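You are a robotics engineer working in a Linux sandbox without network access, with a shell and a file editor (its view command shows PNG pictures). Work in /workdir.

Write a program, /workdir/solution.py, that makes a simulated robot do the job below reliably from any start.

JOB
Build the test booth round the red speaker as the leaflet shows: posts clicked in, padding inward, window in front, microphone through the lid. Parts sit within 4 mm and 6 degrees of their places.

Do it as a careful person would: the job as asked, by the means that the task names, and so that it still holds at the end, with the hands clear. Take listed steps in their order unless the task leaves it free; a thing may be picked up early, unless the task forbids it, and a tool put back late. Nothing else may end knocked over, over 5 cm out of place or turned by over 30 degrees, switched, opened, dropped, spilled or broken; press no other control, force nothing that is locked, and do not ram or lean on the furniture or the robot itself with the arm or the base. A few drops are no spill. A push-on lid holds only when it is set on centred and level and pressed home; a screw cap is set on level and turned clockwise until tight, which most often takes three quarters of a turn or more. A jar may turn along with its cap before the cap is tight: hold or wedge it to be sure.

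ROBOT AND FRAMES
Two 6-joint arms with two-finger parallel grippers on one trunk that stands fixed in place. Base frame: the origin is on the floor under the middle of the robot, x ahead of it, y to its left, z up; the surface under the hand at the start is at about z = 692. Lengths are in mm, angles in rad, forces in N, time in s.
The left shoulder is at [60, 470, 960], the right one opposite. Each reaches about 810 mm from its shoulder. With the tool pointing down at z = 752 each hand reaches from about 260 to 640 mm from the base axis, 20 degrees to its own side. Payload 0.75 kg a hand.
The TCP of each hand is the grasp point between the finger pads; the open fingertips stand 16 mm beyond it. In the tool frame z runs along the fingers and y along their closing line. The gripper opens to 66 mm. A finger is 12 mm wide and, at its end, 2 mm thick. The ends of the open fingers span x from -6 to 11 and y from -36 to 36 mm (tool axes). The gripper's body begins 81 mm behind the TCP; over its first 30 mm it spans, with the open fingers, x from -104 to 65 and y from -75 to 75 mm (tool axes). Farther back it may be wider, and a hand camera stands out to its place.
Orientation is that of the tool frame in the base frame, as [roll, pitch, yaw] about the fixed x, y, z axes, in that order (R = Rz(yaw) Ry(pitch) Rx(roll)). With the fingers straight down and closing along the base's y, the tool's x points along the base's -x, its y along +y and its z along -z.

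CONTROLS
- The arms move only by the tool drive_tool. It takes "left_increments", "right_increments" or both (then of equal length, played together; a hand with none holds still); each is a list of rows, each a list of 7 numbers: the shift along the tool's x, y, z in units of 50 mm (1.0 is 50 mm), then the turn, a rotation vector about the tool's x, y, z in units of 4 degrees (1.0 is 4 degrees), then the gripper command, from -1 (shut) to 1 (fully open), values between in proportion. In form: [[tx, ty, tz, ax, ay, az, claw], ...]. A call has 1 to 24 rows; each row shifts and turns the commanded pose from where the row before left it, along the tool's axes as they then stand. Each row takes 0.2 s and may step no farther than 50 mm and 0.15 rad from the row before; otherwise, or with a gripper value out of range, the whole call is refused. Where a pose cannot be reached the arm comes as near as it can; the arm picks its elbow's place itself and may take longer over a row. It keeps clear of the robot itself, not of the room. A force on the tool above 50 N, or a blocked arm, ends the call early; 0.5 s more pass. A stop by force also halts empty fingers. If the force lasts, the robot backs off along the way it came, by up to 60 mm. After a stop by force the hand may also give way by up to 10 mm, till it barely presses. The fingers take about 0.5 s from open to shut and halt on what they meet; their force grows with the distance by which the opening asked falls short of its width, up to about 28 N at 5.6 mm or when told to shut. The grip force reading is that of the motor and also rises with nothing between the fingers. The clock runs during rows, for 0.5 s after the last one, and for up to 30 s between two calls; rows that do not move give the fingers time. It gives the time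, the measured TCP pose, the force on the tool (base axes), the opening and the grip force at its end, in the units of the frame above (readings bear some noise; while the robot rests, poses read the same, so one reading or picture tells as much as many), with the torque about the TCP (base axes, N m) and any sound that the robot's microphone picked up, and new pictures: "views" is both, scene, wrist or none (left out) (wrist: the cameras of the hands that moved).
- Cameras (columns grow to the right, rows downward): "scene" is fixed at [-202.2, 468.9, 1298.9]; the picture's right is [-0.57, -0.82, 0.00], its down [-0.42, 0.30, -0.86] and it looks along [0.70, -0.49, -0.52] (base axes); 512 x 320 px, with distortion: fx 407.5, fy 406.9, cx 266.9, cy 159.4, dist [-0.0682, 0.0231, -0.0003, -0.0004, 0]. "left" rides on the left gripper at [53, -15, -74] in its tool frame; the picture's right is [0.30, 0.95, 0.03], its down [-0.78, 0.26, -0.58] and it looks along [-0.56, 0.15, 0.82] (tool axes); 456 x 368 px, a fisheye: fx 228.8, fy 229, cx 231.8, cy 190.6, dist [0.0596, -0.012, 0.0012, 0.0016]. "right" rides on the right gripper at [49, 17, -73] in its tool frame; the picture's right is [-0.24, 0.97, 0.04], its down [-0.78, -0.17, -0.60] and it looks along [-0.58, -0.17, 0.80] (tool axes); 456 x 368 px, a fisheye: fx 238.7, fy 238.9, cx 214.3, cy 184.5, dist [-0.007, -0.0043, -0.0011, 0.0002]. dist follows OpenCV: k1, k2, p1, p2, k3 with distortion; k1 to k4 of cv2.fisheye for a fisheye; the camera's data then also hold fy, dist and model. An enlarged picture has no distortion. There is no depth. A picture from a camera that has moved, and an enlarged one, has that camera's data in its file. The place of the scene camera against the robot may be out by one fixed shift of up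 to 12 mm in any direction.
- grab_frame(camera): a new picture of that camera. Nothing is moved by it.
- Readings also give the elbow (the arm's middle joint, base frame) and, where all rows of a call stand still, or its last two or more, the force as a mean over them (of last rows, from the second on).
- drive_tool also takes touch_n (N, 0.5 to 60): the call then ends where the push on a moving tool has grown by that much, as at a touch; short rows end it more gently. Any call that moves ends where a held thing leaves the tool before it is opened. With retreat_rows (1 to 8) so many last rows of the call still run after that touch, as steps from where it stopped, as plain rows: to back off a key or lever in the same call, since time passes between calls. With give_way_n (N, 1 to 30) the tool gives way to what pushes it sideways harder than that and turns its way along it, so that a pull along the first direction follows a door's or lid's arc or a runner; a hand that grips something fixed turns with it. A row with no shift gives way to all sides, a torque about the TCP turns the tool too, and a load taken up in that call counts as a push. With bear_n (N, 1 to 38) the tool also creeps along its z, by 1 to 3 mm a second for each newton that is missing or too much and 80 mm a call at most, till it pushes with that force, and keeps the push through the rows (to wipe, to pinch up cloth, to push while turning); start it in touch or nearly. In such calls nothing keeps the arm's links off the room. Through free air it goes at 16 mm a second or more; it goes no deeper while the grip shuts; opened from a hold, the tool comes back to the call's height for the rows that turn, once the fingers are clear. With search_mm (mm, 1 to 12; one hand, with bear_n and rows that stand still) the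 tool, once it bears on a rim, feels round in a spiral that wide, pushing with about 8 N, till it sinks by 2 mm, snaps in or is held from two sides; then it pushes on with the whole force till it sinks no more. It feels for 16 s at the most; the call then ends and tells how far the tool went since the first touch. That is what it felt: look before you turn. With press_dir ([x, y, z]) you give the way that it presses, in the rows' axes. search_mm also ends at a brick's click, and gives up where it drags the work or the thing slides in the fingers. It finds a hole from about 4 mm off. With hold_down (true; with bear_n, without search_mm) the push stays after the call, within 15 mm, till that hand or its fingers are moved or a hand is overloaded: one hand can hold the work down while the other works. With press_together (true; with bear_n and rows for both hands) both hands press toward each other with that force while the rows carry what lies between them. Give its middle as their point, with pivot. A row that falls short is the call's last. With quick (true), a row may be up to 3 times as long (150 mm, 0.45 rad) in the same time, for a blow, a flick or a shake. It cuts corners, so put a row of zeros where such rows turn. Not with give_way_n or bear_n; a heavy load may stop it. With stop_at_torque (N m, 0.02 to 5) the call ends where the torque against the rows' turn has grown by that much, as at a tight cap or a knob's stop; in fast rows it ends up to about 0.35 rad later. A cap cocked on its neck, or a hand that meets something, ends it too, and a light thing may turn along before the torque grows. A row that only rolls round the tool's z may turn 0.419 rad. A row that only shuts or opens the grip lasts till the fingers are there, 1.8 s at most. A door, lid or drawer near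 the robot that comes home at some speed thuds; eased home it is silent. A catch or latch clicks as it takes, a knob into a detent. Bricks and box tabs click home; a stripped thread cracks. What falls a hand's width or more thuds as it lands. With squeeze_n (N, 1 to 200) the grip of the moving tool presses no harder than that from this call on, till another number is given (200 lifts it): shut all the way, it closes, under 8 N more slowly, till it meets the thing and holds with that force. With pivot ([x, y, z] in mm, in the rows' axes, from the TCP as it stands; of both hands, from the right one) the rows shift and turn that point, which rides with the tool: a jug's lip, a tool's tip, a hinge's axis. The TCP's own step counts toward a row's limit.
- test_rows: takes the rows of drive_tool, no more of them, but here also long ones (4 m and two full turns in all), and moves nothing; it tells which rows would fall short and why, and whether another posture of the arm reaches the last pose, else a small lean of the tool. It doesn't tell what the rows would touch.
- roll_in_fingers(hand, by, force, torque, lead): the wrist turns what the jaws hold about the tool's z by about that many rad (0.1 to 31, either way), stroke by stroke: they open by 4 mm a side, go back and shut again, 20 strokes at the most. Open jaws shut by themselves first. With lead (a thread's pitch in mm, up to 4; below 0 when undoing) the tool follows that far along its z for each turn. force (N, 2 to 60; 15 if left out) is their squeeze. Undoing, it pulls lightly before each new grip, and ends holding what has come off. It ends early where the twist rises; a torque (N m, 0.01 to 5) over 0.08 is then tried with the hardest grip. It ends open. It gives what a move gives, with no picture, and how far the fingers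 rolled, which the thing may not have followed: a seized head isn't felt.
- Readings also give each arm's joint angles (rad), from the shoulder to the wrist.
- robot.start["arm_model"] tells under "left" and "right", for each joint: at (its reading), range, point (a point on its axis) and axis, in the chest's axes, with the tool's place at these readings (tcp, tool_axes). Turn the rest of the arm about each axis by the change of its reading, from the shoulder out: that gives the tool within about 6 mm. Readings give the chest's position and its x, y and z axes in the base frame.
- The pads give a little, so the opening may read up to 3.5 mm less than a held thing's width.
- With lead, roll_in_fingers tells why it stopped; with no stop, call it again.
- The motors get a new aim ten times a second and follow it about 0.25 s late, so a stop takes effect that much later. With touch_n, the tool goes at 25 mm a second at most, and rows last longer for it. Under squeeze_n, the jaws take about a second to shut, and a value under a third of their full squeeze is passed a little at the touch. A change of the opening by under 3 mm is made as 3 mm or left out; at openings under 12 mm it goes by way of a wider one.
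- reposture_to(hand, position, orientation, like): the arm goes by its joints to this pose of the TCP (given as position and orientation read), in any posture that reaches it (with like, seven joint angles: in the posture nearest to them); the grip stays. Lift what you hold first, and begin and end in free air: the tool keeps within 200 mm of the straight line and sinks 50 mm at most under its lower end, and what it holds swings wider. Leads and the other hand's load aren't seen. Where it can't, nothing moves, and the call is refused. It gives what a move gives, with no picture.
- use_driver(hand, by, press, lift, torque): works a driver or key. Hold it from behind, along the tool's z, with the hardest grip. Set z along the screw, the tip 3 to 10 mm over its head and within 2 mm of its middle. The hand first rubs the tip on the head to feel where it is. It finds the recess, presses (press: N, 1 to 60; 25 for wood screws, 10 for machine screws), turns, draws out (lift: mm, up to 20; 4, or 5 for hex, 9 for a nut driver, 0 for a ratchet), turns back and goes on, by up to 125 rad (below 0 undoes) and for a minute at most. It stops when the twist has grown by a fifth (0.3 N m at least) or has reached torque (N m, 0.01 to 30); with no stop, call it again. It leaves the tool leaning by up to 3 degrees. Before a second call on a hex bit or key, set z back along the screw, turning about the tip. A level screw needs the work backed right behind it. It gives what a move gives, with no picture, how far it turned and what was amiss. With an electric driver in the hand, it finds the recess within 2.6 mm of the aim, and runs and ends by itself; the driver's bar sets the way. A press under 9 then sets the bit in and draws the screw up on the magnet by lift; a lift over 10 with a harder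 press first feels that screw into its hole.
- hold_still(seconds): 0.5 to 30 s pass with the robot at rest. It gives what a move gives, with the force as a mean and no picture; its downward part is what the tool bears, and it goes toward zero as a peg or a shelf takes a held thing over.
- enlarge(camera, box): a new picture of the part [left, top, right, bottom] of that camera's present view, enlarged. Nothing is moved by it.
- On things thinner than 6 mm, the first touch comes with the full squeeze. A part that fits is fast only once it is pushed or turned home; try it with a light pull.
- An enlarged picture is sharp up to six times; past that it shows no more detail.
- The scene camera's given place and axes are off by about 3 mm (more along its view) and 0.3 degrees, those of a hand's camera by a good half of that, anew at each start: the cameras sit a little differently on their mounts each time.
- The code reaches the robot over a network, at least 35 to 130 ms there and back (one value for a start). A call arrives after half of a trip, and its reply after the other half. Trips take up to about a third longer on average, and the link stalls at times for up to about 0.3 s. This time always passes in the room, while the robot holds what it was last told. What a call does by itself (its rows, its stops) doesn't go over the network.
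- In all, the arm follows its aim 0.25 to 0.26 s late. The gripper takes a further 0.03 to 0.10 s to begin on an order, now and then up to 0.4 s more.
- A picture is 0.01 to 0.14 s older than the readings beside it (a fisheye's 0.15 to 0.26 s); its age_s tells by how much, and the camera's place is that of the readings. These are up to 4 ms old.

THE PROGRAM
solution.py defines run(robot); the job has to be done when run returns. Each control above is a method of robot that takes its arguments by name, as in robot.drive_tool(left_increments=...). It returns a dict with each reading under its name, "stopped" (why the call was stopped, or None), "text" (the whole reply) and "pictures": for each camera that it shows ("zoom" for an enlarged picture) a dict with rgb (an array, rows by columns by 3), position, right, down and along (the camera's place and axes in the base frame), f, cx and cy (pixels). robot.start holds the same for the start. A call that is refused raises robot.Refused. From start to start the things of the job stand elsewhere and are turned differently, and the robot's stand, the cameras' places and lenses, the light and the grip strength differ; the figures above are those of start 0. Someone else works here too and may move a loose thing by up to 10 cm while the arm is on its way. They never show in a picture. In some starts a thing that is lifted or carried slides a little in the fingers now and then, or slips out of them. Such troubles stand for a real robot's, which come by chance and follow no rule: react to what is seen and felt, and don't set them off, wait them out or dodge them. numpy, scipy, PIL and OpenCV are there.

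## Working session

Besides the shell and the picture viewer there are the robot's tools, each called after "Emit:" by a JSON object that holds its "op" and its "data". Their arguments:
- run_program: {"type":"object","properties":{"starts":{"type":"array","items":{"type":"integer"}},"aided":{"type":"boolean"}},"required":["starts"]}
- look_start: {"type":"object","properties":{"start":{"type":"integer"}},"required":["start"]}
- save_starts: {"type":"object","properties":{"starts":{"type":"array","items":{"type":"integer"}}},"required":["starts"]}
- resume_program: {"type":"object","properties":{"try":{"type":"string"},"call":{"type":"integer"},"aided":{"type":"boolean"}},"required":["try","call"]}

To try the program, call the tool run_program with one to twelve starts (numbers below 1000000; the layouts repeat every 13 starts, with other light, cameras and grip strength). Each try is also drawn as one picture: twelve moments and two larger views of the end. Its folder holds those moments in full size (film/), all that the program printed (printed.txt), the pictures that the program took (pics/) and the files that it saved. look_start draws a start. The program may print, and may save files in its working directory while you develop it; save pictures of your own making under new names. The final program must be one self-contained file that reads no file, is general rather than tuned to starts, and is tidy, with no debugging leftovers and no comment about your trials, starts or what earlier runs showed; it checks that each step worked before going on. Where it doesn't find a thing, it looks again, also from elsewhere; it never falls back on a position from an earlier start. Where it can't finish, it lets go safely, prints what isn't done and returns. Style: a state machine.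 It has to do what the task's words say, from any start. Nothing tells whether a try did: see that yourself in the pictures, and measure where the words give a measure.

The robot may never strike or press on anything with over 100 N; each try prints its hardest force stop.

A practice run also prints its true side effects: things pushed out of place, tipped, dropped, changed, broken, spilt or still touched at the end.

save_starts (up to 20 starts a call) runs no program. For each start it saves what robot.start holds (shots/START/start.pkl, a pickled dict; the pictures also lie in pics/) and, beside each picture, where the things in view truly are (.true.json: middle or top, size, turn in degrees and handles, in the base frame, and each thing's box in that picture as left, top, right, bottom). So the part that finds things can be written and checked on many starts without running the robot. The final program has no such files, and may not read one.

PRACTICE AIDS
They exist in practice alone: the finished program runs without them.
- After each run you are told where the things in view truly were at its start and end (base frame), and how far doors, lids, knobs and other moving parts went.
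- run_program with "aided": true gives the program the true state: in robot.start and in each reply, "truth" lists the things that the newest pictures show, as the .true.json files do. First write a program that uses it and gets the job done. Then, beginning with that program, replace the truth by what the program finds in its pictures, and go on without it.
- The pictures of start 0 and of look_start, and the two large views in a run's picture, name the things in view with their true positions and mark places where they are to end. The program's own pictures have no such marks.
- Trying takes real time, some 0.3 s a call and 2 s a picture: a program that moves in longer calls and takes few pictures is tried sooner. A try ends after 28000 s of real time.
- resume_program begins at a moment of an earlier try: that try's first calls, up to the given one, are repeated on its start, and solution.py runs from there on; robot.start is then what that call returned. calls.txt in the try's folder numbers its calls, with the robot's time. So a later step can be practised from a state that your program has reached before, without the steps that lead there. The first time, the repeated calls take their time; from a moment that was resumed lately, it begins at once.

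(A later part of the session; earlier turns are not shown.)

```bash
cd /workdir && cat src/e_fit.py src/f_chain.py
```

```text
# ---------------------------------------------------------------- fitting shapes to pictures

class Marks:
    """Points on the edges that one picture shows, each in the frame of its own part."""

    def __init__(self, picture, parts, screens, spacing):
        self.picture, self.parts = picture, parts
        to_camera = inv(picture.camera.world())
        rows = [np.zeros((0, 14))]
        for index, part in enumerate(parts):
            found = self._facing(part.shape, to_camera @ part.world(), part.scale, spacing)
            rows.append(np.column_stack([found, np.full(len(found), index)]))
        self.keep(np.concatenate(rows))
        points = self.in_camera()
        shown = (points[:, 2] > 20) & picture.inside(picture.project(points))
        self.keep(self.rows[shown][~hidden(points[shown], to_camera, {*parts, *screens})])

    def keep(self, rows):
        self.rows = rows
        self.points, self.tangents, self.outward, self.tints = (rows[:, k:k + 3] for k in (0, 3, 6, 9))
        self.edge, self.owner = rows[:, 12].astype(int), rows[:, 13].astype(int)

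    def _facing(self, shape, to_camera, scale, spacing):
        eye = inv(to_camera)[:3, 3]
        edges = list(shape.edges)
        for radius, foot, top, tint in shape.drums:
            gap = math.hypot(eye[0], eye[1]) / scale[0]
            for sign in (-1, 1) if gap > 1.2 * radius else ():
                angle = math.atan2(eye[1], eye[0]) + sign * math.acos(radius / gap)
                out = np.array([math.cos(angle), math.sin(angle), 0])
                toward = unit(eye * (1, 1, 0) / scale[0] - out * radius)
                edges.append(np.concatenate([out * radius + Z * foot, out * radius + Z * top, toward,
                                             unit(out - 0.01 * toward), (99, 99), tint, tint]))
        edges = np.array(edges)
        a, b = edges[:, :3], edges[:, 3:6]
        focal = self.picture.f[0]
        sweep = np.linalg.norm(unit(a * scale - eye) - unit(b * scale - eye), axis=1) * focal
        counts = np.where(sweep > 3, np.clip(np.round(sweep / spacing), 1, 60), 0).astype(int)
        number = np.repeat(np.arange(len(edges)), counts)
        share = (np.arange(len(number)) - np.repeat(np.cumsum(counts) - counts, counts) + 0.5) / counts[number]
        e = edges[number]
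        points = e[:, :3] + share[:, None] * (e[:, 3:6] - e[:, :3])
        sight = eye - points * scale
        spread = focal / (sight ** 2).sum(1)
        first = (sight * e[:, 6:9]).sum(1) * e[:, 12] * spread
        second = (sight * e[:, 9:12]).sum(1) * e[:, 13] * spread
        crease = (first > 0) & (second > 0)
        clear = np.where(crease, np.minimum(first, second) > 3, np.maximum(first, second) > 0)
        outward = np.where((first > 0)[:, None], e[:, 9:12], e[:, 6:9])
        outward = np.where(crease[:, None], outward, outward + np.where(
            (np.maximum(first, second) < 20)[:, None], e[:, 6:9] + e[:, 9:12], 0))
        tints = np.where(crease[:, None], e[:, 17:20], e[:, 14:17])
        return np.column_stack([points, unit(e[:, 3:6] - e[:, :3]), outward, tints, number])[clear]

    def in_camera(self, offsets=0.0):
        to_camera = inv(self.picture.camera.world())
        points = self.points + offsets
        for index, part in enumerate(self.parts):
            own = self.owner == index
            points[..., own, :] = apply(to_camera @ part.world(), points[..., own, :] * part.scale)
        return points

    def in_picture(self):
        """Pixels of the marks and the unit normals that point out of their edges."""
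        nudges = 0.2 * np.array([0 * self.points, self.tangents, self.outward])
        pixels, along, out = self.picture.project(self.in_camera(nudges))
        normals = unit(along - pixels)[:, ::-1] * (1, -1)
        return pixels, normals * np.where(((out - pixels) * normals).sum(1) < 0, -1, 1)[:, None]

    def rates(self):
        """How the pixels change with each number of the belief."""
        camera, project = self.picture.camera, self.picture.project
        size, frame, points = camera.belief.size, camera.world(), self.in_camera()
        pixels = project(points)
        by_shift = (project(points + 0.01 * frame[:3, None, :3]) - pixels).transpose(1, 2, 0) * 100
        by_twist = np.concatenate([by_shift, np.cross(apply(frame, points)[:, None], by_shift)], -1)
        rates = np.zeros((len(points), 2, len(camera.belief.covariance)))
        for member, twists in camera.motions():
            rates[:, :, member.rows] -= by_twist @ twists.T
        for index, part in enumerate(self.parts):
            own = self.owner == index
            for member, twists in part.motions():
                rates[own, :, member.rows] += by_twist[own] @ twists.T
        kept = size.local
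        for k in (0, 1):
            size.local = kept + 0.01 * np.eye(6)[k]
            rates[:, :, size.rows.start + k] = (project(self.in_camera()) - pixels) * 100
        size.local = kept
        return rates


def hidden(points, to_camera, nodes):
    """Which points, given in a camera's frame, lie behind a solid of these nodes."""
    out = np.zeros(len(points), bool)
    for node in nodes:
        to_node = inv(to_camera @ node.world())
        eye = to_node[:3, 3] / node.scale
        rays = apply(to_node, points) / node.scale - eye
        middle, radius = node.shape.ball()
        near = np.flatnonzero(np.linalg.norm(np.cross(unit(rays), middle - eye), axis=1) < radius)
        for _, normals, offsets in node.shape.solids if len(near) else ():
            speed = rays[near] @ normals.T
            speed[np.abs(speed) < 1e-9] = 1e-9
            reach = (offsets - 0.06 - normals @ eye) / speed
            enter = np.where(speed < 0, reach, 0).max(1, initial=0)
            leave = np.where(speed > 0, reach, 1).min(1, initial=1)
            out[near] |= enter < leave
    return out


def strength(steps, tints):
    """0 to 1: how much colour steps (inside less outside) look like edges of these tints."""
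    size = np.sqrt(np.einsum("...k,...k->...", steps, steps))
    signed = np.einsum("...k,...k->...", steps, tints)
    value = np.maximum(np.where(np.any(tints != 0, axis=-1), signed, 0.6 * size) - 0.02, 0)
    return value / (value + 0.12)


class Fit:
    """Changes the belief, within its spread, until the parts' edges lie on those in the pictures."""

    def __init__(self, pictures, parts, screens):
        self.pictures, self.parts, self.screens = pictures, list(parts), screens
        self.belief = self.parts[0].belief
        self.start = self.belief.saved()
        values, vectors = np.linalg.eigh(self.belief.covariance)
        self.basis = vectors[:, values > 1e-9] * np.sqrt(values[values > 1e-9])
        self.state = np.zeros(self.basis.shape[1])
        self.normal = np.eye(len(self.state))
        self.marks, self.agreed, self.owner = [], np.zeros(0, bool), np.zeros(0, int)

    def set(self, state):
        self.state = state
        change = self.basis @ state
        for member, start in zip(self.belief.members, self.start[0]):
            member.local = member.nudged(start, change[member.rows])

    def accept(self):
        self.set(self.state)
        self.belief.covariance = self.basis @ np.linalg.solve(self.normal, self.basis.T)

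    def _marks(self, spacing):
        return [m for m in (Marks(p, self.parts, self.screens, spacing) for p in self.pictures) if len(m.rows)]

    def _linear(self, marks):
        """Pixels, normals and the pixels' change with the state over all pictures, and each picture's rows."""
        pixels, normals = (np.concatenate(column) for column in zip(*(m.in_picture() for m in marks)))
        rates = np.concatenate([m.rates() for m in marks])
        ends = np.cumsum([0] + [len(m.rows) for m in marks])
        return (pixels, normals, (rates.reshape(2 * len(pixels), -1) @ self.basis).reshape(len(pixels), 2, -1),
                [slice(a, b) for a, b in zip(ends, ends[1:])])

    def search(self, tries=600):
        """Coarse match: draws states from the expected spread and narrows in on the best."""
        random = np.random.default_rng(0)
        marks = self._marks(14)
        if not marks:
            return self
        total = sum(len(m.rows) for m in marks)
        for m in marks:
            m.keep(m.rows[random.permutation(len(m.rows))[:math.ceil(len(m.rows) * 130 / total)]])
        pixels, normals, rates, spans = self._linear(marks)
        flat = rates.reshape(2 * len(pixels), -1)
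        gains, ways = (a[..., -8:] for a in np.linalg.eigh(flat.T @ flat / len(pixels)))
        gains, rates, origin = np.sqrt(np.maximum(gains, 1e-9)), rates @ ways, self.state @ ways

        def merit(states, blur):
            places = pixels[:, None] + (rates @ states.T).transpose(0, 2, 1)
            score = sum(likeness(m.picture, blur, places[s], normals[s], m.tints) for m, s in zip(marks, spans))
            return score / len(pixels) - 0.004 * ((states + origin) ** 2 * np.minimum(gains / 3, 1)).sum(1)

        states = random.normal(size=(3 * tries, len(gains))) * np.where(gains > gains.max() / 8, 1.15, 0.4)
        states[0] = 0
        blur = min(BLURS, key=lambda b: abs(b - gains.max() / 5))
        for blur in BLURS[BLURS.index(blur):]:
            best = states[np.argsort(-merit(states, blur))[:tries // 30]]
            scatter = np.minimum(0.9 * blur / gains, 0.5) * random.uniform(0.2, 1.2, (tries, 1))
            states = np.concatenate([best, np.resize(best, scatter.shape) + random.normal(size=scatter.shape) * scatter])
        self.set(self.state + ways @ best[0])
        return self

    def refine(self, reaches=(6, 3, 2)):
        """Fine match: least squares on the edge found beside each mark, with a shrinking reach in pixels."""
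        for reach in reaches:
            self.marks = self._marks(7)
            if not self.marks:
                self.agreed, self.owner = self.agreed[:0], self.owner[:0]
                break
            pixels, normals, rates, spans = self._linear(self.marks)
            found = [edges_beside(m.picture, pixels[s], normals[s], m.tints, reach) for m, s in zip(self.marks, spans)]
            offsets, trust = (np.concatenate(column) for column in zip(*found))
            group = np.unique(np.concatenate([(k * 50 + m.owner) * 1000 + m.edge for k, m in enumerate(self.marks)]),
                              return_inverse=True)[1]
            rates = np.einsum("ni,nik->nk", normals, rates)
            step = np.zeros(len(self.state))
            for width in np.geomspace(reach, max(0.6, reach / 4), 5):
                weights = trust / (1 + ((offsets - rates @ step) / width) ** 2) ** 2
                weights = weights / (0.3 + 0.1 * np.bincount(group, weights)[group])
                self.normal = rates.T @ (rates * weights[:, None]) + np.eye(len(step))
                step = np.linalg.solve(self.normal, rates.T @ (weights * offsets) - self.state)
            self.set(self.state + step)
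            self.agreed = (np.abs(offsets - rates @ step) < 1.2) & (trust > 0.15)
            self.owner = np.concatenate([m.owner for m in self.marks])
        return self

    def match(self, part=None):
        """Share of the visible edges that the pictures confirm; low where few of them are in view."""
        agreed = self.agreed if part is None else self.agreed[self.owner == self.parts.index(part)]
        return agreed.sum() / max(len(agreed), 16)

    def merit(self):
        return self.match() - 0.002 * self.state @ self.state


def likeness(picture, blur, places, normals, tints):
    """For each trial (second axis of `places`), how many marks lie on a fitting edge of the blurred picture."""
    across, down = (sample(s, places, cv2.BORDER_CONSTANT) for s in picture.slopes(blur))
    nx, ny = normals.astype(np.float32).T[:, :, None, None]
    steps, along = -(across * nx + down * ny), across * ny - down * nx
    power = np.einsum("nck,nck->nc", steps, steps)
    aligned = power / (power + 3 * np.einsum("nck,nck->nc", along, along) + 1e-6)
    return (strength(steps, tints[:, None].astype(np.float32)) * aligned).sum(0)


def edges_beside(picture, pixels, normals, tints, reach):
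    """Distance along each normal to the likeliest edge, and that edge's strength."""
    span = np.arange(-reach - 3, reach + 3.1, 0.5)
    line = pixels[:, None] + span[None, :, None] * normals[:, None]
    along = (normals[:, ::-1] * (1, -1))[:, None]
    profile = sum(sample(picture.rgb, line + along * k) for k in (-2, -1, 0, 1, 2)) / 5
    logs = np.log(profile + 12)
    score = strength(1.25 * (logs[:, :-4] - logs[:, 4:]), tints[:, None])
    peak = (score[:, 4:-4] >= score[:, 3:-5]) & (score[:, 4:-4] >= score[:, 5:-3])
    score = score[:, 4:-4] * peak
    best = np.argmax(score * np.exp(-0.5 * (span[6:-6] / reach) ** 2), 1)
    rows = np.arange(len(pixels))[:, None]
    near = best[:, None] + 6 + np.arange(-4, 5)
    rise = profile[rows, near - 1] - profile[rows, near + 1]
    rise = np.einsum("nsk,nk->ns", rise, rise[:, 3:6].sum(1))
    rise = np.maximum(rise - 0.4 * rise[:, 3:6].max(1, keepdims=True), 0) + 1e-9
    return (rise * span[near]).sum(1) / rise.sum(1), score[rows[:, 0], best]


# ---------------------------------------------------------------- the arm's chain of joints

def about_y(angle):
    c, s = math.cos(angle), math.sin(angle)
    return np.array([[c, 0, s], [0, 1, 0], [-s, 0, c]])


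def about_z(angle):
    c, s = math.cos(angle), math.sin(angle)
    return np.array([[c, -s, 0], [s, c, 0], [0, 0, 1]])


class Chain:
    """Waist, shoulder, elbow and a three-joint wrist, with the same signs for both arms."""

    MOVING = [0, 1, 3, 4, 5, 6]

    def __init__(self, model, chest):
        point, axis = apply(chest, model["point"]), np.array(model["axis"]) @ chest[:3, :3].T
        tcp = apply(chest, model["tcp"])
        self.shoulder = point[1]
        upper, fore = point[3] - point[1], point[5] - point[3]
        self.upper, self.fore, self.hand = norm(upper), norm(fore), norm(tcp - point[5])
        self.signs = np.sign([axis[0, 2], 1, 1, axis[4] @ fore, 1, axis[6] @ (tcp - point[5])])
        at = self.joints(model["at"])
        self.crook = math.atan2(upper @ about_z(at[0])[:, 0], upper[2]) - at[1]
        self.low, self.high = np.sort(np.array(model["range"])[self.MOVING] * self.signs[:, None], axis=1).T

    def joints(self, reading):
        return np.array(reading)[self.MOVING] * self.signs

    def links(self, q):
        """Tool pose, and a point on each joint's axis with that axis."""
        waist = about_z(q[0])
        elbow = self.shoulder + waist @ about_y(q[1] + self.crook)[:, 2] * self.upper
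        forearm = waist @ about_y(q[1] + q[2])
        wrist = elbow + forearm[:, 2] * self.fore
        rolled = forearm @ about_z(q[3])
        axes = rolled @ about_y(q[4]) @ about_z(q[5])
        return (pose(wrist + axes[:, 2] * self.hand, axes),
                np.array([self.shoulder, self.shoulder, elbow, wrist, wrist, wrist]),
                np.array([Z, waist[:, 1], waist[:, 1], forearm[:, 2], rolled[:, 1], axes[:, 2]]))

    def tool(self, q):
        return self.links(q)[0]

    def solve(self, tool, near=None):
        """Joint angles for a tool pose, elbow up and wrist bent forward; None beyond the arm's length."""
        wrist = tool[:3, 3] - tool[:3, 2] * self.hand - self.shoulder
        gap = norm(wrist)
        bend = (gap ** 2 - self.upper ** 2 - self.fore ** 2) / (2 * self.upper * self.fore)
        if abs(bend) >= 1:
            return None
        bend = math.acos(bend)
        waist = math.atan2(wrist[1], wrist[0])
        pitch = (math.atan2(math.hypot(wrist[0], wrist[1]), wrist[2])
                 - math.atan2(self.fore * math.sin(bend), self.upper + self.fore * math.cos(bend)))
        rest = (about_z(waist) @ about_y(pitch + bend)).T @ tool[:3, :3]
        q = np.array([waist, pitch - self.crook, bend + self.crook, math.atan2(rest[1, 2], rest[0, 2]),
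                      math.acos(max(-1, min(1, rest[2, 2]))), math.atan2(rest[2, 1], -rest[2, 0])])
        return q if near is None else near + wrap(q - near)

    def room(self, q):
        """Angle left before a joint's end, a stretched elbow or a straight wrist; below 0 if there is none."""
        if q is None:
            return -1.0
        return min((q - self.low).min(), (self.high - q).min(), (q[2] - self.crook - 0.2) / 2, 2.7 - q[2], q[4] - 0.2)
```

```bash
cd /workdir && cat src/g_arm.py src/h_parts.py
```

```text
# ---------------------------------------------------------------- arms and cameras

OPEN = 66.0
STIFFNESS = np.array([43.0, 230.0, 200.0, 10.0, 35.0, 10.0]) * 1000     # N mm / rad
DRAG = np.array([0.27, 0.1, 0.19, 0.13, 0.12, 0.28]) * DEG               # lag from friction
LOADED_DRAG = np.array([0, 0.48, 0.43, 0.9, 0.3, 0]) * DEG              # more of it per 500 mm of lever
SAG = np.array([0, 0.86, 0.93, 2.2, 1.9, 0]) * DEG                      # droop per 500 mm of lever


class Setback(Exception):
    """A step did not work out; the job looks at the scene again and goes on from there."""


class Hand(Node):
    """The true tool frame: it follows from the read joint angles and their hidden offsets."""

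    def __init__(self, belief, chain):
        stand = Node(belief)
        stand.doubt((2.5, 2.5, 2.5, 0.15, 0.15, 0.15), about=pose((400, 0, 900)))
        super().__init__(belief, hand_shape(OPEN), stand, scaled=False)
        self.offsets = Offsets(belief, (1.4, 0.5, 0.6, 3.3, 1.3, 2.4))
        self.chain, self.read = chain, np.zeros(6)

    @property
    def joints(self):
        return self.read + self.offsets.local * DEG

    def world(self):
        return self.parent.world() @ self.chain.tool(self.joints) @ self.local

    def motions(self):
        _, points, axes = self.chain.links(self.joints)
        return [(self.offsets, np.hstack([np.cross(points, axes), axes]) * DEG)] + super().motions()


class Camera:
    def __init__(self, robot, name, belief, arm=None):
        self.robot, self.name, self.arm = robot, name, arm
        self.lens = Picture(robot.start["pictures"][name])
        if arm is None:
            self.node = Node(belief, local=self.lens.frame, spread=(7, 7, 9, 0.35, 0.35, 0.35))
        else:
            self.on_tool = inv(arm.reading) @ self.lens.frame
            self.node = Node(belief, parent=arm.hand, local=self.on_tool, spread=(1.8, 1.8, 2.4, 0.18, 0.18, 0.18))

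    def _picture(self, data):
        picture = Picture(data, self.node)
        if self.arm is not None:
            self.arm.note_pose(picture.frame @ inv(self.on_tool))
        return picture

    def whole(self):
        return self._picture(self.robot.grab_frame(camera=self.name)["pictures"][self.name])

    def close_up(self, points, border=8):
        """An enlarged picture of the square that holds these points."""
        size = self.lens.size
        pixels = np.clip(self.lens.project(apply(inv(self.node.world()), points)), 0, size)
        low, high = pixels.min(0), pixels.max(0)
        half = np.clip((high - low).max() / 2 + border, size[0] / 12, size[1] / 2)
        middle = np.clip((low + high) / 2, half, size - half)
        box = [float(v) for v in (*(middle - half), *(middle + half))]
        return self._picture(self.robot.enlarge(camera=self.name, box=box)["pictures"]["zoom"])


class Arm:
    """Drives one arm along joint paths, aiming ahead by the lag that friction and weight cause."""

    def __init__(self, robot, side, belief):
        start = robot.start
        self.robot, self.side, self.other = robot, side, None
        self.chain = Chain(start["arm_model"][side], pose(start["chest position"], np.array(start["chest axes"]).T))
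        self.hand = Hand(belief, self.chain)
        self.opening = self.width = OPEN
        self.load = None
        self.note(start)
        self.camera = Camera(robot, side, belief, self)
        self.aim, self.goal = self.reading, self.hand.read
        self.way, self.trim = np.zeros(6), np.zeros(6)

    def note(self, reply):
        def value(name):
            return np.array(reply[f"{self.side}_{name}"], float)

        self.reading = pose(value("position"), Rotation.from_euler("xyz", value("orientation")).as_matrix())
        self.force, before = value("force"), self.hand.read
        self.hand.read = self.chain.joints(value("joint angles"))
        self.note_pose(self.reading)
        if abs(value("width") - self.width) > 0.8:
            self.hand.shape = hand_shape(float(value("width")))
        self.width = float(value("width"))
        moved = np.abs(self.hand.read - before).max()
        if moved > 0.25:
            self.hand.put(self.hand.parent, np.eye(4), (0.35, 0.35, 0.35, 0.1, 0.1, 0.1))
        elif moved > 0.004:
            self.hand.doubt(np.array([1, 1, 1, 0.3, 0.3, 0.3]) * (0.1 + moved))

    def note_pose(self, reading):
        joints = self.chain.solve(reading, self.hand.read)
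        if joints is not None:
            self.hand.read = joints

    def joints_for(self, tool, near=None):
        return self.chain.solve(inv(self.hand.parent.world()) @ tool, near)

    def room(self, joints):
        return -1.0 if joints is None else self.chain.room(joints - self.hand.offsets.local * DEG)

    def tool_at(self, joints):
        return self.hand.parent.world() @ self.chain.tool(joints)

    def _lag(self, joints, push):
        tool, points, axes = self.chain.links(joints)
        lever = -np.cross(axes, tool[:3, 3] - 120 * tool[:3, 2] - points)[:, 2] / 500
        pressing = np.cross(axes, tool[:3, 3] - points) @ push / STIFFNESS
        return self.trim + self.way * (DRAG + LOADED_DRAG * np.abs(lever)) - SAG * lever + pressing

    def _rows_to(self, target):
        start, step = self.aim, inv(self.aim) @ target
        count = max(1, math.ceil(max(norm(step[:3, 3]) / 48, norm(rotvec(step[:3, :3])) / 0.145)))
        rows = []
        for k in range(count):
            there = between(start, target, (k + 1) / count)
            step, self.aim = inv(self.aim) @ there, there
            rows.append(np.round([*step[:3, 3] / 50, *rotvec(step[:3, :3]) / (4 * DEG), self._claw()], 6).tolist())
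        return rows

    def _claw(self):
        return 2 * self.opening / OPEN - 1

    def _still(self, count=1):
        return [[0, 0, 0, 0, 0, 0, self._claw()]] * count

    def _heard(self, reply):
        self.note(reply)
        self.other.note(reply)
        self.reply = reply
        return reply["stopped"]

    def _drive(self, rows, **options):
        for k in range(0, len(rows), 24):
            stopped = self._heard(self.robot.drive_tool(**{self.side + "_increments": rows[k:k + 24]}, **options))
            if stopped:
                self.aim, self.goal = self.reading, self.hand.read
                raise Setback(f"the {self.side} arm was stopped: {stopped}")

    def follow(self, path, pushes=None, learn=0.0):
        """Goes through these joint angles, a row to each, pressing with these forces (N, base axes)."""
        rows = []
        for k, joints in enumerate(path):
            goal = joints - self.hand.offsets.local * DEG
            self.way, self.goal = np.clip(self.way + (goal - self.goal) / (0.1 * DEG), -1, 1), goal
            rows += self._rows_to(self.chain.tool(goal + self._lag(goal, np.zeros(3) if pushes is None else pushes[k])))
        self._drive(rows + self._still())
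        self.miss = self.goal - self.hand.read
        if np.abs(self.miss * (2, 2, 1.5, 1, 1, 1)).max() > 7 * DEG:
            raise Setback(f"the {self.side} arm fell short")
        self.trim = self.trim + learn * self.miss

    def glide(self, tool, stride=6.0, learn=0.5):
        """Moves the tool straight to this pose, `stride` mm to a row."""
        joints = self.goal + self.hand.offsets.local * DEG
        start, end = self.tool_at(joints), tool @ inv(self.hand.local)
        step = inv(start) @ end
        count = math.ceil(max(norm(step[:3, 3]), 150 * norm(rotvec(step[:3, :3])), 1e-6) / stride)
        path = [self.joints_for(between(start, end, (k + 1) / count), joints) for k in range(count)]
        if min(map(self.room, path)) < -0.05:
            raise Setback(f"the {self.side} arm does not reach")
        self.follow(path, learn=learn)

    def reset_aim(self):
        """Makes the commanded pose known again by sending the arm to where it stands."""
        axes = Rotation.from_matrix(self.reading[:3, :3]).as_euler("xyz")
        self.aim, self.goal = self.reading, self.hand.read
        self._heard(self.robot.reposture_to(hand=self.side, position=self.aim[:3, 3].tolist(), orientation=axes.tolist(),
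                                            like=np.insert(self.goal * self.chain.signs, 2, 0).tolist()))

    def grip(self, opening, **options):
        self.opening = float(np.clip(opening, 0, OPEN))
        self._drive(self._still(2), **options)


def joint_line(chain, start, end, stride=36.0):
    """Joint angles from start to end, about `stride` mm of the tool apart, easing in and out."""
    points = np.array([chain.tool(start + share * (end - start))[:3, 3] for share in np.linspace(0, 1, 5)])
    length = np.linalg.norm(np.diff(points, axis=0), axis=1).sum()
    count = 1 + math.ceil(max(length / stride, np.abs(end - start).max() / (0.003 * stride)))
    speeds = np.minimum(np.minimum(np.arange(count), np.arange(count)[::-1]) + 0.7, 2)
    return [start + share * (end - start) for share in np.cumsum(speeds) / speeds.sum()]


# ---------------------------------------------------------------- parts, their grasps and their places

class Grasp:
    """A pinch on `point` (kit units), with the fingertips `bite` mm past it."""

    def __init__(self, point, heading, lean, width, bite, cost=0.0):
        self.point, self.width, self.bite = np.array(point, float), width, bite
        self.axes, self.cost = tool_axes(heading * DEG, lean * DEG), cost

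    def tool(self, scale):
        return pose(self.point * scale + self.axes[:, 2] * (self.bite - 16), self.axes)


class Kind:
    """`turns`: how many ways round it looks the same. `rise`: lift that frees it at the start.
    `travel`: how far it slides into its place. `press`: the hardest push to get it home (N)."""

    def __init__(self, name, shape, turns, grasps, rise, travel, press):
        self.name, self.shape, self.grasps, self.rise, self.travel, self.press = name, shape, grasps, rise, travel, press
        self.turns = [upright((0, 0, 0), 2 * math.pi * k / turns) for k in range(turns)]
        self.round = turns > 4
        balls = []
        for middle, half in shape.boxes:
            radius = min(half)
            spans = [np.linspace(radius - h, h - radius, math.ceil(h / max(radius, 9) - 0.1)) for h in half]
            balls += [(*middle + offset, 1.15 * radius) for offset in itertools.product(*spans)]
        self.balls = np.array(balls)


def pane_grasps(headings):
    """Pinches on the bare strips: along the upper and lower edges and at the corners."""
    grasps = []
    for heading, x, (z, facing), lean in itertools.product(headings, (-50, -36, -18, 0, 18, 36, 50),
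                                                           ((WALL_HIGH - 8, 0), (10, 180)), range(-90, 91, 10)):
        outward = x * (1 if heading == facing else -1)
        if abs(lean) <= 50 or (outward * lean < 0 and abs(x) > 30):
            grasps.append(Grasp((x, 0, z), heading, facing + lean, WALL_THICK, 7 + abs(lean) / 15, (x / 60) ** 2))
    return grasps


LEANS = range(-50, 61, 10)
BLOCK = Kind("sample block", block_shape(), 2, [
    Grasp((x, 0, 7 + 7.5 * abs(math.sin(lean * DEG))), 0, lean, 2 * BLOCK_HALF[1], 2, (x / 30) ** 2)
    for x in (-24, -12, 0, 12, 24) for lean in LEANS], 25, POCKET_DEEP, 6)
SPEAKER = Kind("speaker", speaker_shape(), 24, [
    Grasp((0, 0, z), 0, lean, 2 * SPEAKER_RADIUS, 12, (z - 32) / 20) for z in (32, 42) for lean in LEANS], 25, 0, 2)
POST = Kind("post", post_shape(), 4, [
    Grasp((0, 0, z), 0, lean, 2 * POST_HALF, 13, abs(z - 72) / 100)
    for z in (14, 40, 72, 88) for lean in range(-170, 181, 10)], 30, PEG_LONG, 38)
WALL = Kind("padded wall", pane_shape(True), 1, pane_grasps((0, 180)), 38, POST_HIGH, 16)
WINDOW = Kind("window", pane_shape(False), 2, pane_grasps((0,)), 38, POST_HIGH, 16)
LID = Kind("lid", lid_shape(), 4, [
    Grasp((0, 0, 25), heading, lean, 2 * COLLAR_RADIUS, 9) for heading in range(0, 90, 15) for lean in LEANS], 25, 5, 30)
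MICROPHONE = Kind("microphone", microphone_shape(), 24, [
    Grasp((0, 0, z), 0, lean, 2 * MIC_RADIUS, 13, abs(z - 70) / 100)
    for z in (56, 70, 84) for lean in range(-120, 121, 10)], 40, STEM_LONG, 20)


class Part(Node):
    def __init__(self, belief, kind, parent, local, spread, seat=(0, 0, 0)):
        super().__init__(belief, kind.shape, parent, local, spread, seat)
        self.kind, self.place = kind, None


class Place:
    """Where a part of this kind belongs on the base."""

    def __init__(self, kind, base, seat, yaw=0.0):
        self.kind, self.base, self.seat, self.yaw, self.part = kind, base, np.array(seat, float), yaw, None

    def world(self):
        return self.base.world() @ upright(self.seat * self.base.scale, self.yaw)


def booth_places(base):
    """In the leaflet's order. The front is the base's -y side."""
    return [Place(BLOCK, base, (0, 0, -POCKET_DEEP)),
            Place(SPEAKER, base, (0, 0, BLOCK_HIGH - POCKET_DEEP)),
            *(Place(POST, base, (*corner * SOCKET_AT, 0)) for corner in CORNERS),
            *(Place(WALL if k else WINDOW, base, about_z(k * math.pi / 2) @ Y * -SOCKET_AT, k * math.pi / 2)
              for k in (1, 2, 3, 0)),
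            Place(LID, base, (0, 0, POST_HIGH - LID.travel)),
            Place(MICROPHONE, base, (0, 0, POST_HIGH - LID.travel + COLLAR_TOP - STEM_LONG))]
```

```bash
cd /workdir && cat src/i_space.py src/j_plan.py src/k_sight.py
```

```text
# ---------------------------------------------------------------- free space

def moved_balls(frame, balls):
    return np.column_stack([apply(frame, balls[:, :3]), balls[:, 3]])


def ball_gap(first, second):
    return (cdist(first[:, :3], second[:, :3]) - first[:, 3:] - second[:, 3]).min(1)


def tool_balls(arm, opening=None):
    """The hand at this opening; without one, the hand as it is now with what it holds."""
    balls = hand_balls(arm.width if opening is None else opening, arm.camera.on_tool[:3, 3])
    if opening is None and arm.load is not None:
        balls = np.concatenate([balls, moved_balls(arm.load.local, arm.load.kind.balls * arm.load.scale[[0, 1, 2, 0]])])
    return balls


def arm_balls(arm, joints, on_tool):
    tool, points, _ = arm.chain.links(joints)
    shares = np.linspace(0, 1, 7)[:, None]
    forearm = np.column_stack([points[2] + shares * (points[3] - points[2]), np.full(7, 42)])
    return moved_balls(arm.hand.parent.local, np.concatenate([moved_balls(tool, on_tool), forearm]))


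class Boxes:
    def __init__(self, nodes):
        boxes = [(inv(node.world() @ pose(middle * node.scale)), half * node.scale)
                 for node in nodes for middle, half in node.shape.boxes]
        self.frames = np.concatenate([frame[:3] for frame, _ in boxes]).astype(np.float32)
        self.halves = np.concatenate([half for _, half in boxes]).astype(np.float32)

    def gap(self, balls):
        local = self.frames[:, :3] @ balls[:, :3].T.astype(np.float32) + self.frames[:, 3:]
        out = (np.abs(local) - self.halves[:, None]).reshape(-1, 3, len(balls))
        return (np.sqrt((np.maximum(out, 0) ** 2).sum(1)) + np.minimum(out.max(1), 0)).min(0) - balls[:, 3]


class Space:
    """Where one arm can go, with the other arm (unless it is `alone`) and these things as they stand now."""

    MARGIN = 24.0

    def __init__(self, arm, things, alone=False):
        self.arm, self.on_tool = arm, tool_balls(arm)
        self.boxes = Boxes([thing for thing in things if thing is not arm.load])
        other = arm.other
        self.other = None if alone else arm_balls(other, other.hand.joints, tool_balls(other, other.width))
        self.random = np.random.default_rng(len(things))

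    def gaps(self, path, on_tool=None):
        """Clearance at each of these postures."""
        balls = np.concatenate([arm_balls(self.arm, q, self.on_tool if on_tool is None else on_tool) for q in path])
        gaps = self.boxes.gap(balls)
        if self.other is not None:
            gaps = np.minimum(gaps, ball_gap(balls, self.other))
        return gaps.reshape(len(path), -1).min(1)

    def posture(self, tool):
        joints = self.arm.joints_for(tool)
        return joints if self.arm.room(joints) > 0 else None

    def _detours(self, ends, count):
        """Postures above and round the two ends of a way, and drawn-in postures between them."""
        found = []
        for k in range(count):
            for joints in ends:
                tool = self.arm.tool_at(joints)
                inward = unit((self.arm.chain.shoulder - tool[:3, 3]) * (1, 1, 0))
                way = unit(Z + inward * self.random.uniform(0, k / 6) + self.random.normal(size=3) * min(k / 25, 0.8))
                found.append(self.posture(shifted(tool, way * self.random.uniform(20, 190))))
            middle = ends[0] + self.random.uniform(0, 1) * (ends[1] - ends[0])
            middle[1:3] = self.random.uniform(-0.5, 0.3), self.random.uniform(1.0, 1.8)
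            found.append(middle)
        found = [joints for joints in found if joints is not None]
        return [joints for joints, gap in zip(found, self.gaps(found)) if gap > 8]

    def route(self, start, end):
        """A clear joint path, or None: the shortest chain of detours whose legs prove free."""
        tips = np.array([self.arm.chain.tool(joints)[:3, 3] for joints in (start, end)])
        end_gaps = np.minimum(self.gaps([start, end]) - 1.5, 8)
        for count, margin in ((8, self.MARGIN), (24, self.MARGIN), (40, self.MARGIN / 2)):
            stops = np.array([start, end, *self._detours((start, end), count)])
            lengths = cdist(*[stops * (4, 4, 3, 1.5, 1.5, 0.7)] * 2) + 0.3
            proven = set()

            def free(a, b):
                path = joint_line(self.arm.chain, stops[a], stops[b], 22)
                away = cdist([self.arm.chain.tool(joints)[:3, 3] for joints in path], tips)
                return np.all(self.gaps(path) > np.minimum((end_gaps + margin / 150 * away).min(1), margin))

            for _ in range(12 * count):
                before = dijkstra(lengths, indices=1, return_predecessors=True)[1]
                if before[0] < 0:
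                    break
                order = [0]
                while order[-1] != 1:
                    order.append(before[order[-1]])
                legs = list(zip(order, order[1:]))
                for leg in legs:
                    if leg not in proven and not free(*leg):
                        lengths[leg] = lengths[leg[::-1]] = 0
                        break
                    proven.add(leg)
                else:
                    return [joints for a, b in legs for joints in joint_line(self.arm.chain, stops[a], stops[b])]
        return None

    def viewpoints(self, target, distances, count=120):
        """Free postures from which the hand's camera has the target clear of the fingers, with the camera's places."""
        found = []
        bearing = math.atan2(*(target - self.arm.chain.shoulder)[1::-1])
        for _ in range(count):
            heading, lean, spin, aside = self.random.uniform((-1.3, 0, -1.6, -0.05), (1.3, 1.3, 1.6, 0.2))
            axes = tool_axes(bearing + heading, lean) @ about_z(spin)
            gaze = axes @ unit((-aside, 0, 1)) * self.random.uniform(*distances)
            joints = self.posture(pose(target - gaze - axes @ self.arm.camera.on_tool[:3, 3], axes))
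            if joints is not None and self.arm.room(joints) > 0.12:
                found.append((joints, target - gaze))
        gaps = self.gaps([joints for joints, _ in found]) if found else []
        return [view for view, gap in zip(found, gaps) if gap > 1.6 * self.MARGIN]


# ---------------------------------------------------------------- choosing arms and grasps

BACK = 45.0     # how far before a grasp the fingers start, and how far they draw back from it
HOVER = 14.0    # height above the mouth of a place at which a part is lined up


class Hold:
    """One arm's grasp of a part: `tool` is the tool frame in the part's frame."""

    def __init__(self, arm, grasp, tool, cost, before=None, meeting=None):
        self.arm, self.grasp, self.tool, self.cost = arm, grasp, tool, cost
        self.before, self.meeting = before, meeting     # the hold it is taken from, and the part's pose for that

    def chain(self):
        return [self] if self.before is None else self.before.chain() + [self]


def opening_for(part, grasp):
    return min(OPEN, grasp.width * part.scale[0] + 20)


class Planner:
    """Finds the cheapest chain of holds that takes a part from where it is to its place."""

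    HANDOVER = 3.0

    def __init__(self, arms, things, part, place):
        self.arms, self.part, self.place, self.kind = arms, part, place, part.kind
        self.spaces = {arm: Space(arm, [thing for thing in things if thing is not part], alone=True) for arm in arms}
        own, frame = Boxes([part]), part.world()
        self.grasps = [grasp for grasp in self.kind.grasps if min(own.gap(moved_balls(
            frame @ grasp.tool(part.scale), tool_balls(arm, 0)[FINGER_BALLS:])).min() for arm in arms) > 4]

    def _effort(self, arm, tools, opening, least_gap=1.0):
        """Cost of passing these tool poses; infinite if one is out of reach or not free."""
        path = []
        for tool in tools:
            path.append(self.spaces[arm].posture(tool))
            if path[-1] is None or np.abs(path[-1] - path[0]).max() > 1.5:
                return math.inf
        gap = self.spaces[arm].gaps(path, tool_balls(arm, opening)).min() - least_gap
        room = min(arm.room(joints) for joints in path)
        return math.inf if gap < 0 else 3 * math.exp(-gap / 3) + 3 * math.exp(-room / 0.05)

    def _turns(self, arm, frame, grasp):
        """The part's equal turns; of a round part only those that lean away from the arm."""
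        outward = unit((frame[:3, 3] - arm.chain.shoulder) * (1, 1, 0))
        return [turn for turn in self.kind.turns
                if not self.kind.round or tilt_of(frame) > 0.5 or (frame @ turn)[:3, 0] @ outward > 0.2]

    def taking(self, arm, grasp):
        """The best way to take the part, where it stands, with this grasp."""
        frame, best = self.part.world(), Hold(arm, grasp, None, math.inf)
        for turn in self._turns(arm, frame, grasp):
            local = turn @ grasp.tool(self.part.scale)
            tool = frame @ local
            if tool[2, 2] < -0.15:
                tools = shifted(tool, Z * (self.kind.rise + 10)), tool, tool @ pose(-Z * BACK)
                cost = self._effort(arm, tools, opening_for(self.part, grasp)) + 0.5 * (grasp.cost + awkwardness(tool))
                best = min(best, Hold(arm, grasp, local, cost), key=cost_of)
        return best

    def placing(self, arm, grasp, local=None):
        """Cost of putting the part in with this grasp, and the turn to put it in at."""
        frame, best = self.place.world(), (math.inf, None)
        local = grasp.tool(self.part.scale) if local is None else local
        travel, opening = self.kind.travel * self.part.scale[2], grasp.width * self.part.scale[0] + 8
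        for turn in self.kind.turns:
            tool = frame @ turn @ local
            for short in ((0, 12, 24, 36) if travel > 80 else (0,)) if tool[2, 2] < 0.05 else ():
                low = shifted(tool, Z * short)
                tools = shifted(tool, Z * (travel + HOVER)), shifted(low, Z * travel / 3), low, low @ pose(-Z * BACK)
                cost = self._effort(arm, tools, opening, -1.0) + grasp.cost + awkwardness(tool) + math.sqrt(short) / 3
                best = min(best, (cost, turn), key=lambda option: option[0])
                if self.spaces[arm].posture(tools[0]) is None:
                    break
        return best

    def _meeting(self, first, arm, local, opening):
        """Cost and pose of the part for passing it from one hold to the other arm."""
        left, right = (first.tool, local) if arm.side == "right" else (local, first.tool)
        across = unit(right[:3, 2] - left[:3, 2] + (left[:3, 3] - right[:3, 3]) / 200)
        onward = left[:3, 2] + right[:3, 2] + 0.05 * left[:3, 0]
        onward = unit(onward - across * (onward @ across))
        middle = pose((left[:3, 3] + right[:3, 3]) / 2, np.array([np.cross(across, onward), across, onward]).T)
        height, best = self.place.base.at()[2], (math.inf, None)
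        for x, above, lean in itertools.product((300, 380), (170, 250), (0.3, 0.9)):
            frame = pose((x, 0, max(height + above, 900)), tool_axes(0, lean)) @ inv(middle)
            balls = moved_balls(frame, self.kind.balls * self.part.scale[[0, 1, 2, 0]])
            if self.spaces[arm].boxes.gap(balls).min() > Space.MARGIN:
                cost = above / 500 + lean / 5 + sum(
                    self._effort(hand, (frame @ tool, frame @ tool @ pose(-Z * BACK)), opening, Space.MARGIN)
                    for hand, tool in ((first.arm, first.tool), (arm, local)))
                best = min(best, (cost, frame), key=lambda option: option[0])
        return best

    def passing(self, holds, arm, grasp):
        """The best way to get this grasp by taking the part over from one of these holds."""
        opening, best = opening_for(self.part, grasp), Hold(arm, grasp, None, math.inf)
        givers = sorted((hold for hold in holds if hold.arm is not arm), key=cost_of)
        for turn in self.kind.turns[::3 if self.kind.round else 1]:
            local = turn @ grasp.tool(self.part.scale)
            own = moved_balls(local, tool_balls(arm, opening))
            theirs = tool_balls(arm.other, opening)
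            for hold in givers:
                cost = hold.cost + self.HANDOVER + 0.5 * grasp.cost
                if cost > best.cost - 0.5:
                    break
                if hold.tool[:3, 2] @ local[:3, 2] > 0.85:
                    continue
                gap = ball_gap(own, moved_balls(hold.tool, theirs)).min() - 14
                cost += 2 * math.exp(-max(gap, 0) / 10)
                if gap > 0 and cost < best.cost - 0.5:
                    effort, frame = self._meeting(hold, arm, local, opening)
                    best = min(best, Hold(arm, grasp, local, cost + effort, hold, frame), key=cost_of)
        return best

    def plan(self, held=None):
        """The last hold of the best chain, with its whole cost, or None."""
        pairs = [(arm, grasp) for arm in self.arms for grasp in self.grasps]
        ends = {pair: self.placing(*pair)[0] for pair in pairs}
        useful = sorted((pair for pair in pairs if ends[pair] < math.inf), key=ends.get)
        holds = [held] if held else finite(self.taking(*pair) for pair in pairs)
        done = [(hold.cost + (self.placing(hold.arm, hold.grasp, hold.tool)[0] if held else ends[hold.arm, hold.grasp]), hold)
                for hold in holds]
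        for passes in range(3):
            if not holds or not useful:
                break
            least = min(map(cost_of, holds)) + self.HANDOVER
            for pair in useful:
                if least + ends[pair] < min(cost for cost, _ in done):
                    hold = self.passing(holds, *pair)
                    done.append((hold.cost + ends[pair], hold))
            if passes == 2 or least + self.HANDOVER + ends[useful[0]] + 1 > min(cost for cost, _ in done):
                break
            holds = finite(self.passing(holds, *pair) for pair in pairs[::3])
        cost, hold = min(done, key=lambda option: option[0], default=(math.inf, None))
        return (cost, hold) if cost < math.inf else None


def awkwardness(tool):
    """Cost of a tool that leans far, or whose camera lies on its upper side and so looks along the part."""
    return (math.acos(np.clip(-tool[2, 2], -1, 1)) / (60 * DEG)) ** 2 + 3 * max(tool[2, 0], 0)


def cost_of(hold):
    return hold.cost


def finite(holds):
    return [hold for hold in holds if hold.cost < math.inf]


# ---------------------------------------------------------------- the robot at its bench

PARK = np.array([0.3, -0.5, 2.0, 0.0, 1.6, 0.0])


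def bulk_shape(half, foot, top, middle=(0, 0)):
    shape = Shape()
    shape.bulk(half, foot, top, middle)
    shape.cuboid((*np.subtract(middle, half), foot), (*np.add(middle, half), top - 2))
    return shape


def trunk_shape(left, right):
    """The robot's deck and the turrets under its shoulders."""
    shape = bulk_shape((320, 630), left[2] - 400, left[2] - 124, (left[0] - 195, 0))
    for shoulder in (left, right):
        shape.bulk(95, shoulder[2] - 130, shoulder[2] - 40, shoulder[:2])
        shape.bulk(70, shoulder[2] - 40, shoulder[2] + 110, shoulder[:2])
    return shape


class Bench:
    """The arms, the cameras and the things round them; moves through free space and looks."""

    def __init__(self, robot):
        self.belief = Belief()
        self.arms = left, right = [Arm(robot, side, self.belief) for side in ("left", "right")]
        left.other, right.other = right, left
        self.overview = Camera(robot, "scene", self.belief)
        self.table = Node(self.belief, bulk_shape(2000, -500, 0), local=pose((0, 0, 830)))
        self.things = [self.table, Node(self.belief, trunk_shape(left.chain.shoulder, right.chain.shoulder), scaled=False)]

    def space(self, arm):
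        return Space(arm, self.things)

    def screens(self):
        return self.things + [arm.hand for arm in self.arms]

    def travel(self, arm, joints):
        if joints is None:
            raise Setback(f"the {arm.side} arm does not reach")
        if np.abs(joints - arm.hand.joints).max() > 0.02:
            path = self.space(arm).route(arm.hand.joints, joints)
            if path is None:
                raise Setback(f"the {arm.side} arm has no free way")
            arm.follow(path, learn=0.3)

    def reach(self, arm, tool):
        self.travel(arm, self.space(arm).posture(tool))

    def park(self, arm):
        self.travel(arm, PARK * (1 if arm.side == "left" else -1, 1, 1, 1, 1, 1))

    def vantage(self, arm, points, distances, liking):
        """Takes the hand's camera to the free viewpoint that shows most of these points and is liked best."""
        def worth(view):
            to_eye = pose(-view[1])
            return liking(*view) - 3 * hidden(apply(to_eye, points), to_eye, self.things + [arm.other.hand]).mean()

        space = self.space(arm)
        for stretch in (1, 1.5, 2.2):
            views = space.viewpoints(points.mean(0), np.multiply(distances, stretch))
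            if len(views) > 5:
                return self.travel(arm, max(views, key=worth)[0])
        raise Setback(f"the {arm.side} arm finds no viewpoint")

    def loosen(self, thing, amount):
        """Allows for a thing having slid by about so many mm, in the fingers or on what it stands on."""
        if isinstance(thing.parent, Hand):
            thing.doubt(np.array([1, 0.15, 1, 0.15, 1.2, 0.15]) * amount, about=inv(thing.local))
        else:
            frame = thing.world()
            thing.doubt(np.array([1, 1, 0.1, 0.02, 0.02, 0.6]) * amount, about=inv(frame) @ pose(frame[:3, 3]))

    def locate(self, things, pictures, doubts=(0,), need=0.55):
        """Fits things to pictures, allowing for more and more slide; tells whether they were found."""
        saved = self.belief.saved()
        for amount in doubts:
            self.loosen(things[0], amount)
            fits = []
            while len(fits) < 2 and not any(fit.match() > 0.8 for fit in fits):
                fit = Fit(pictures, things, self.screens())
                fits.append((fit.search() if fits else fit).refine())
                self.belief.restore(fit.start)
            self.fit = max(fits, key=Fit.merit)
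            if self.fit.match() > need:
                self.fit.accept()
                return True
            self.belief.restore(saved)
        return False


def outline(thing):
    return thing.at(thing.shape.corners())
```

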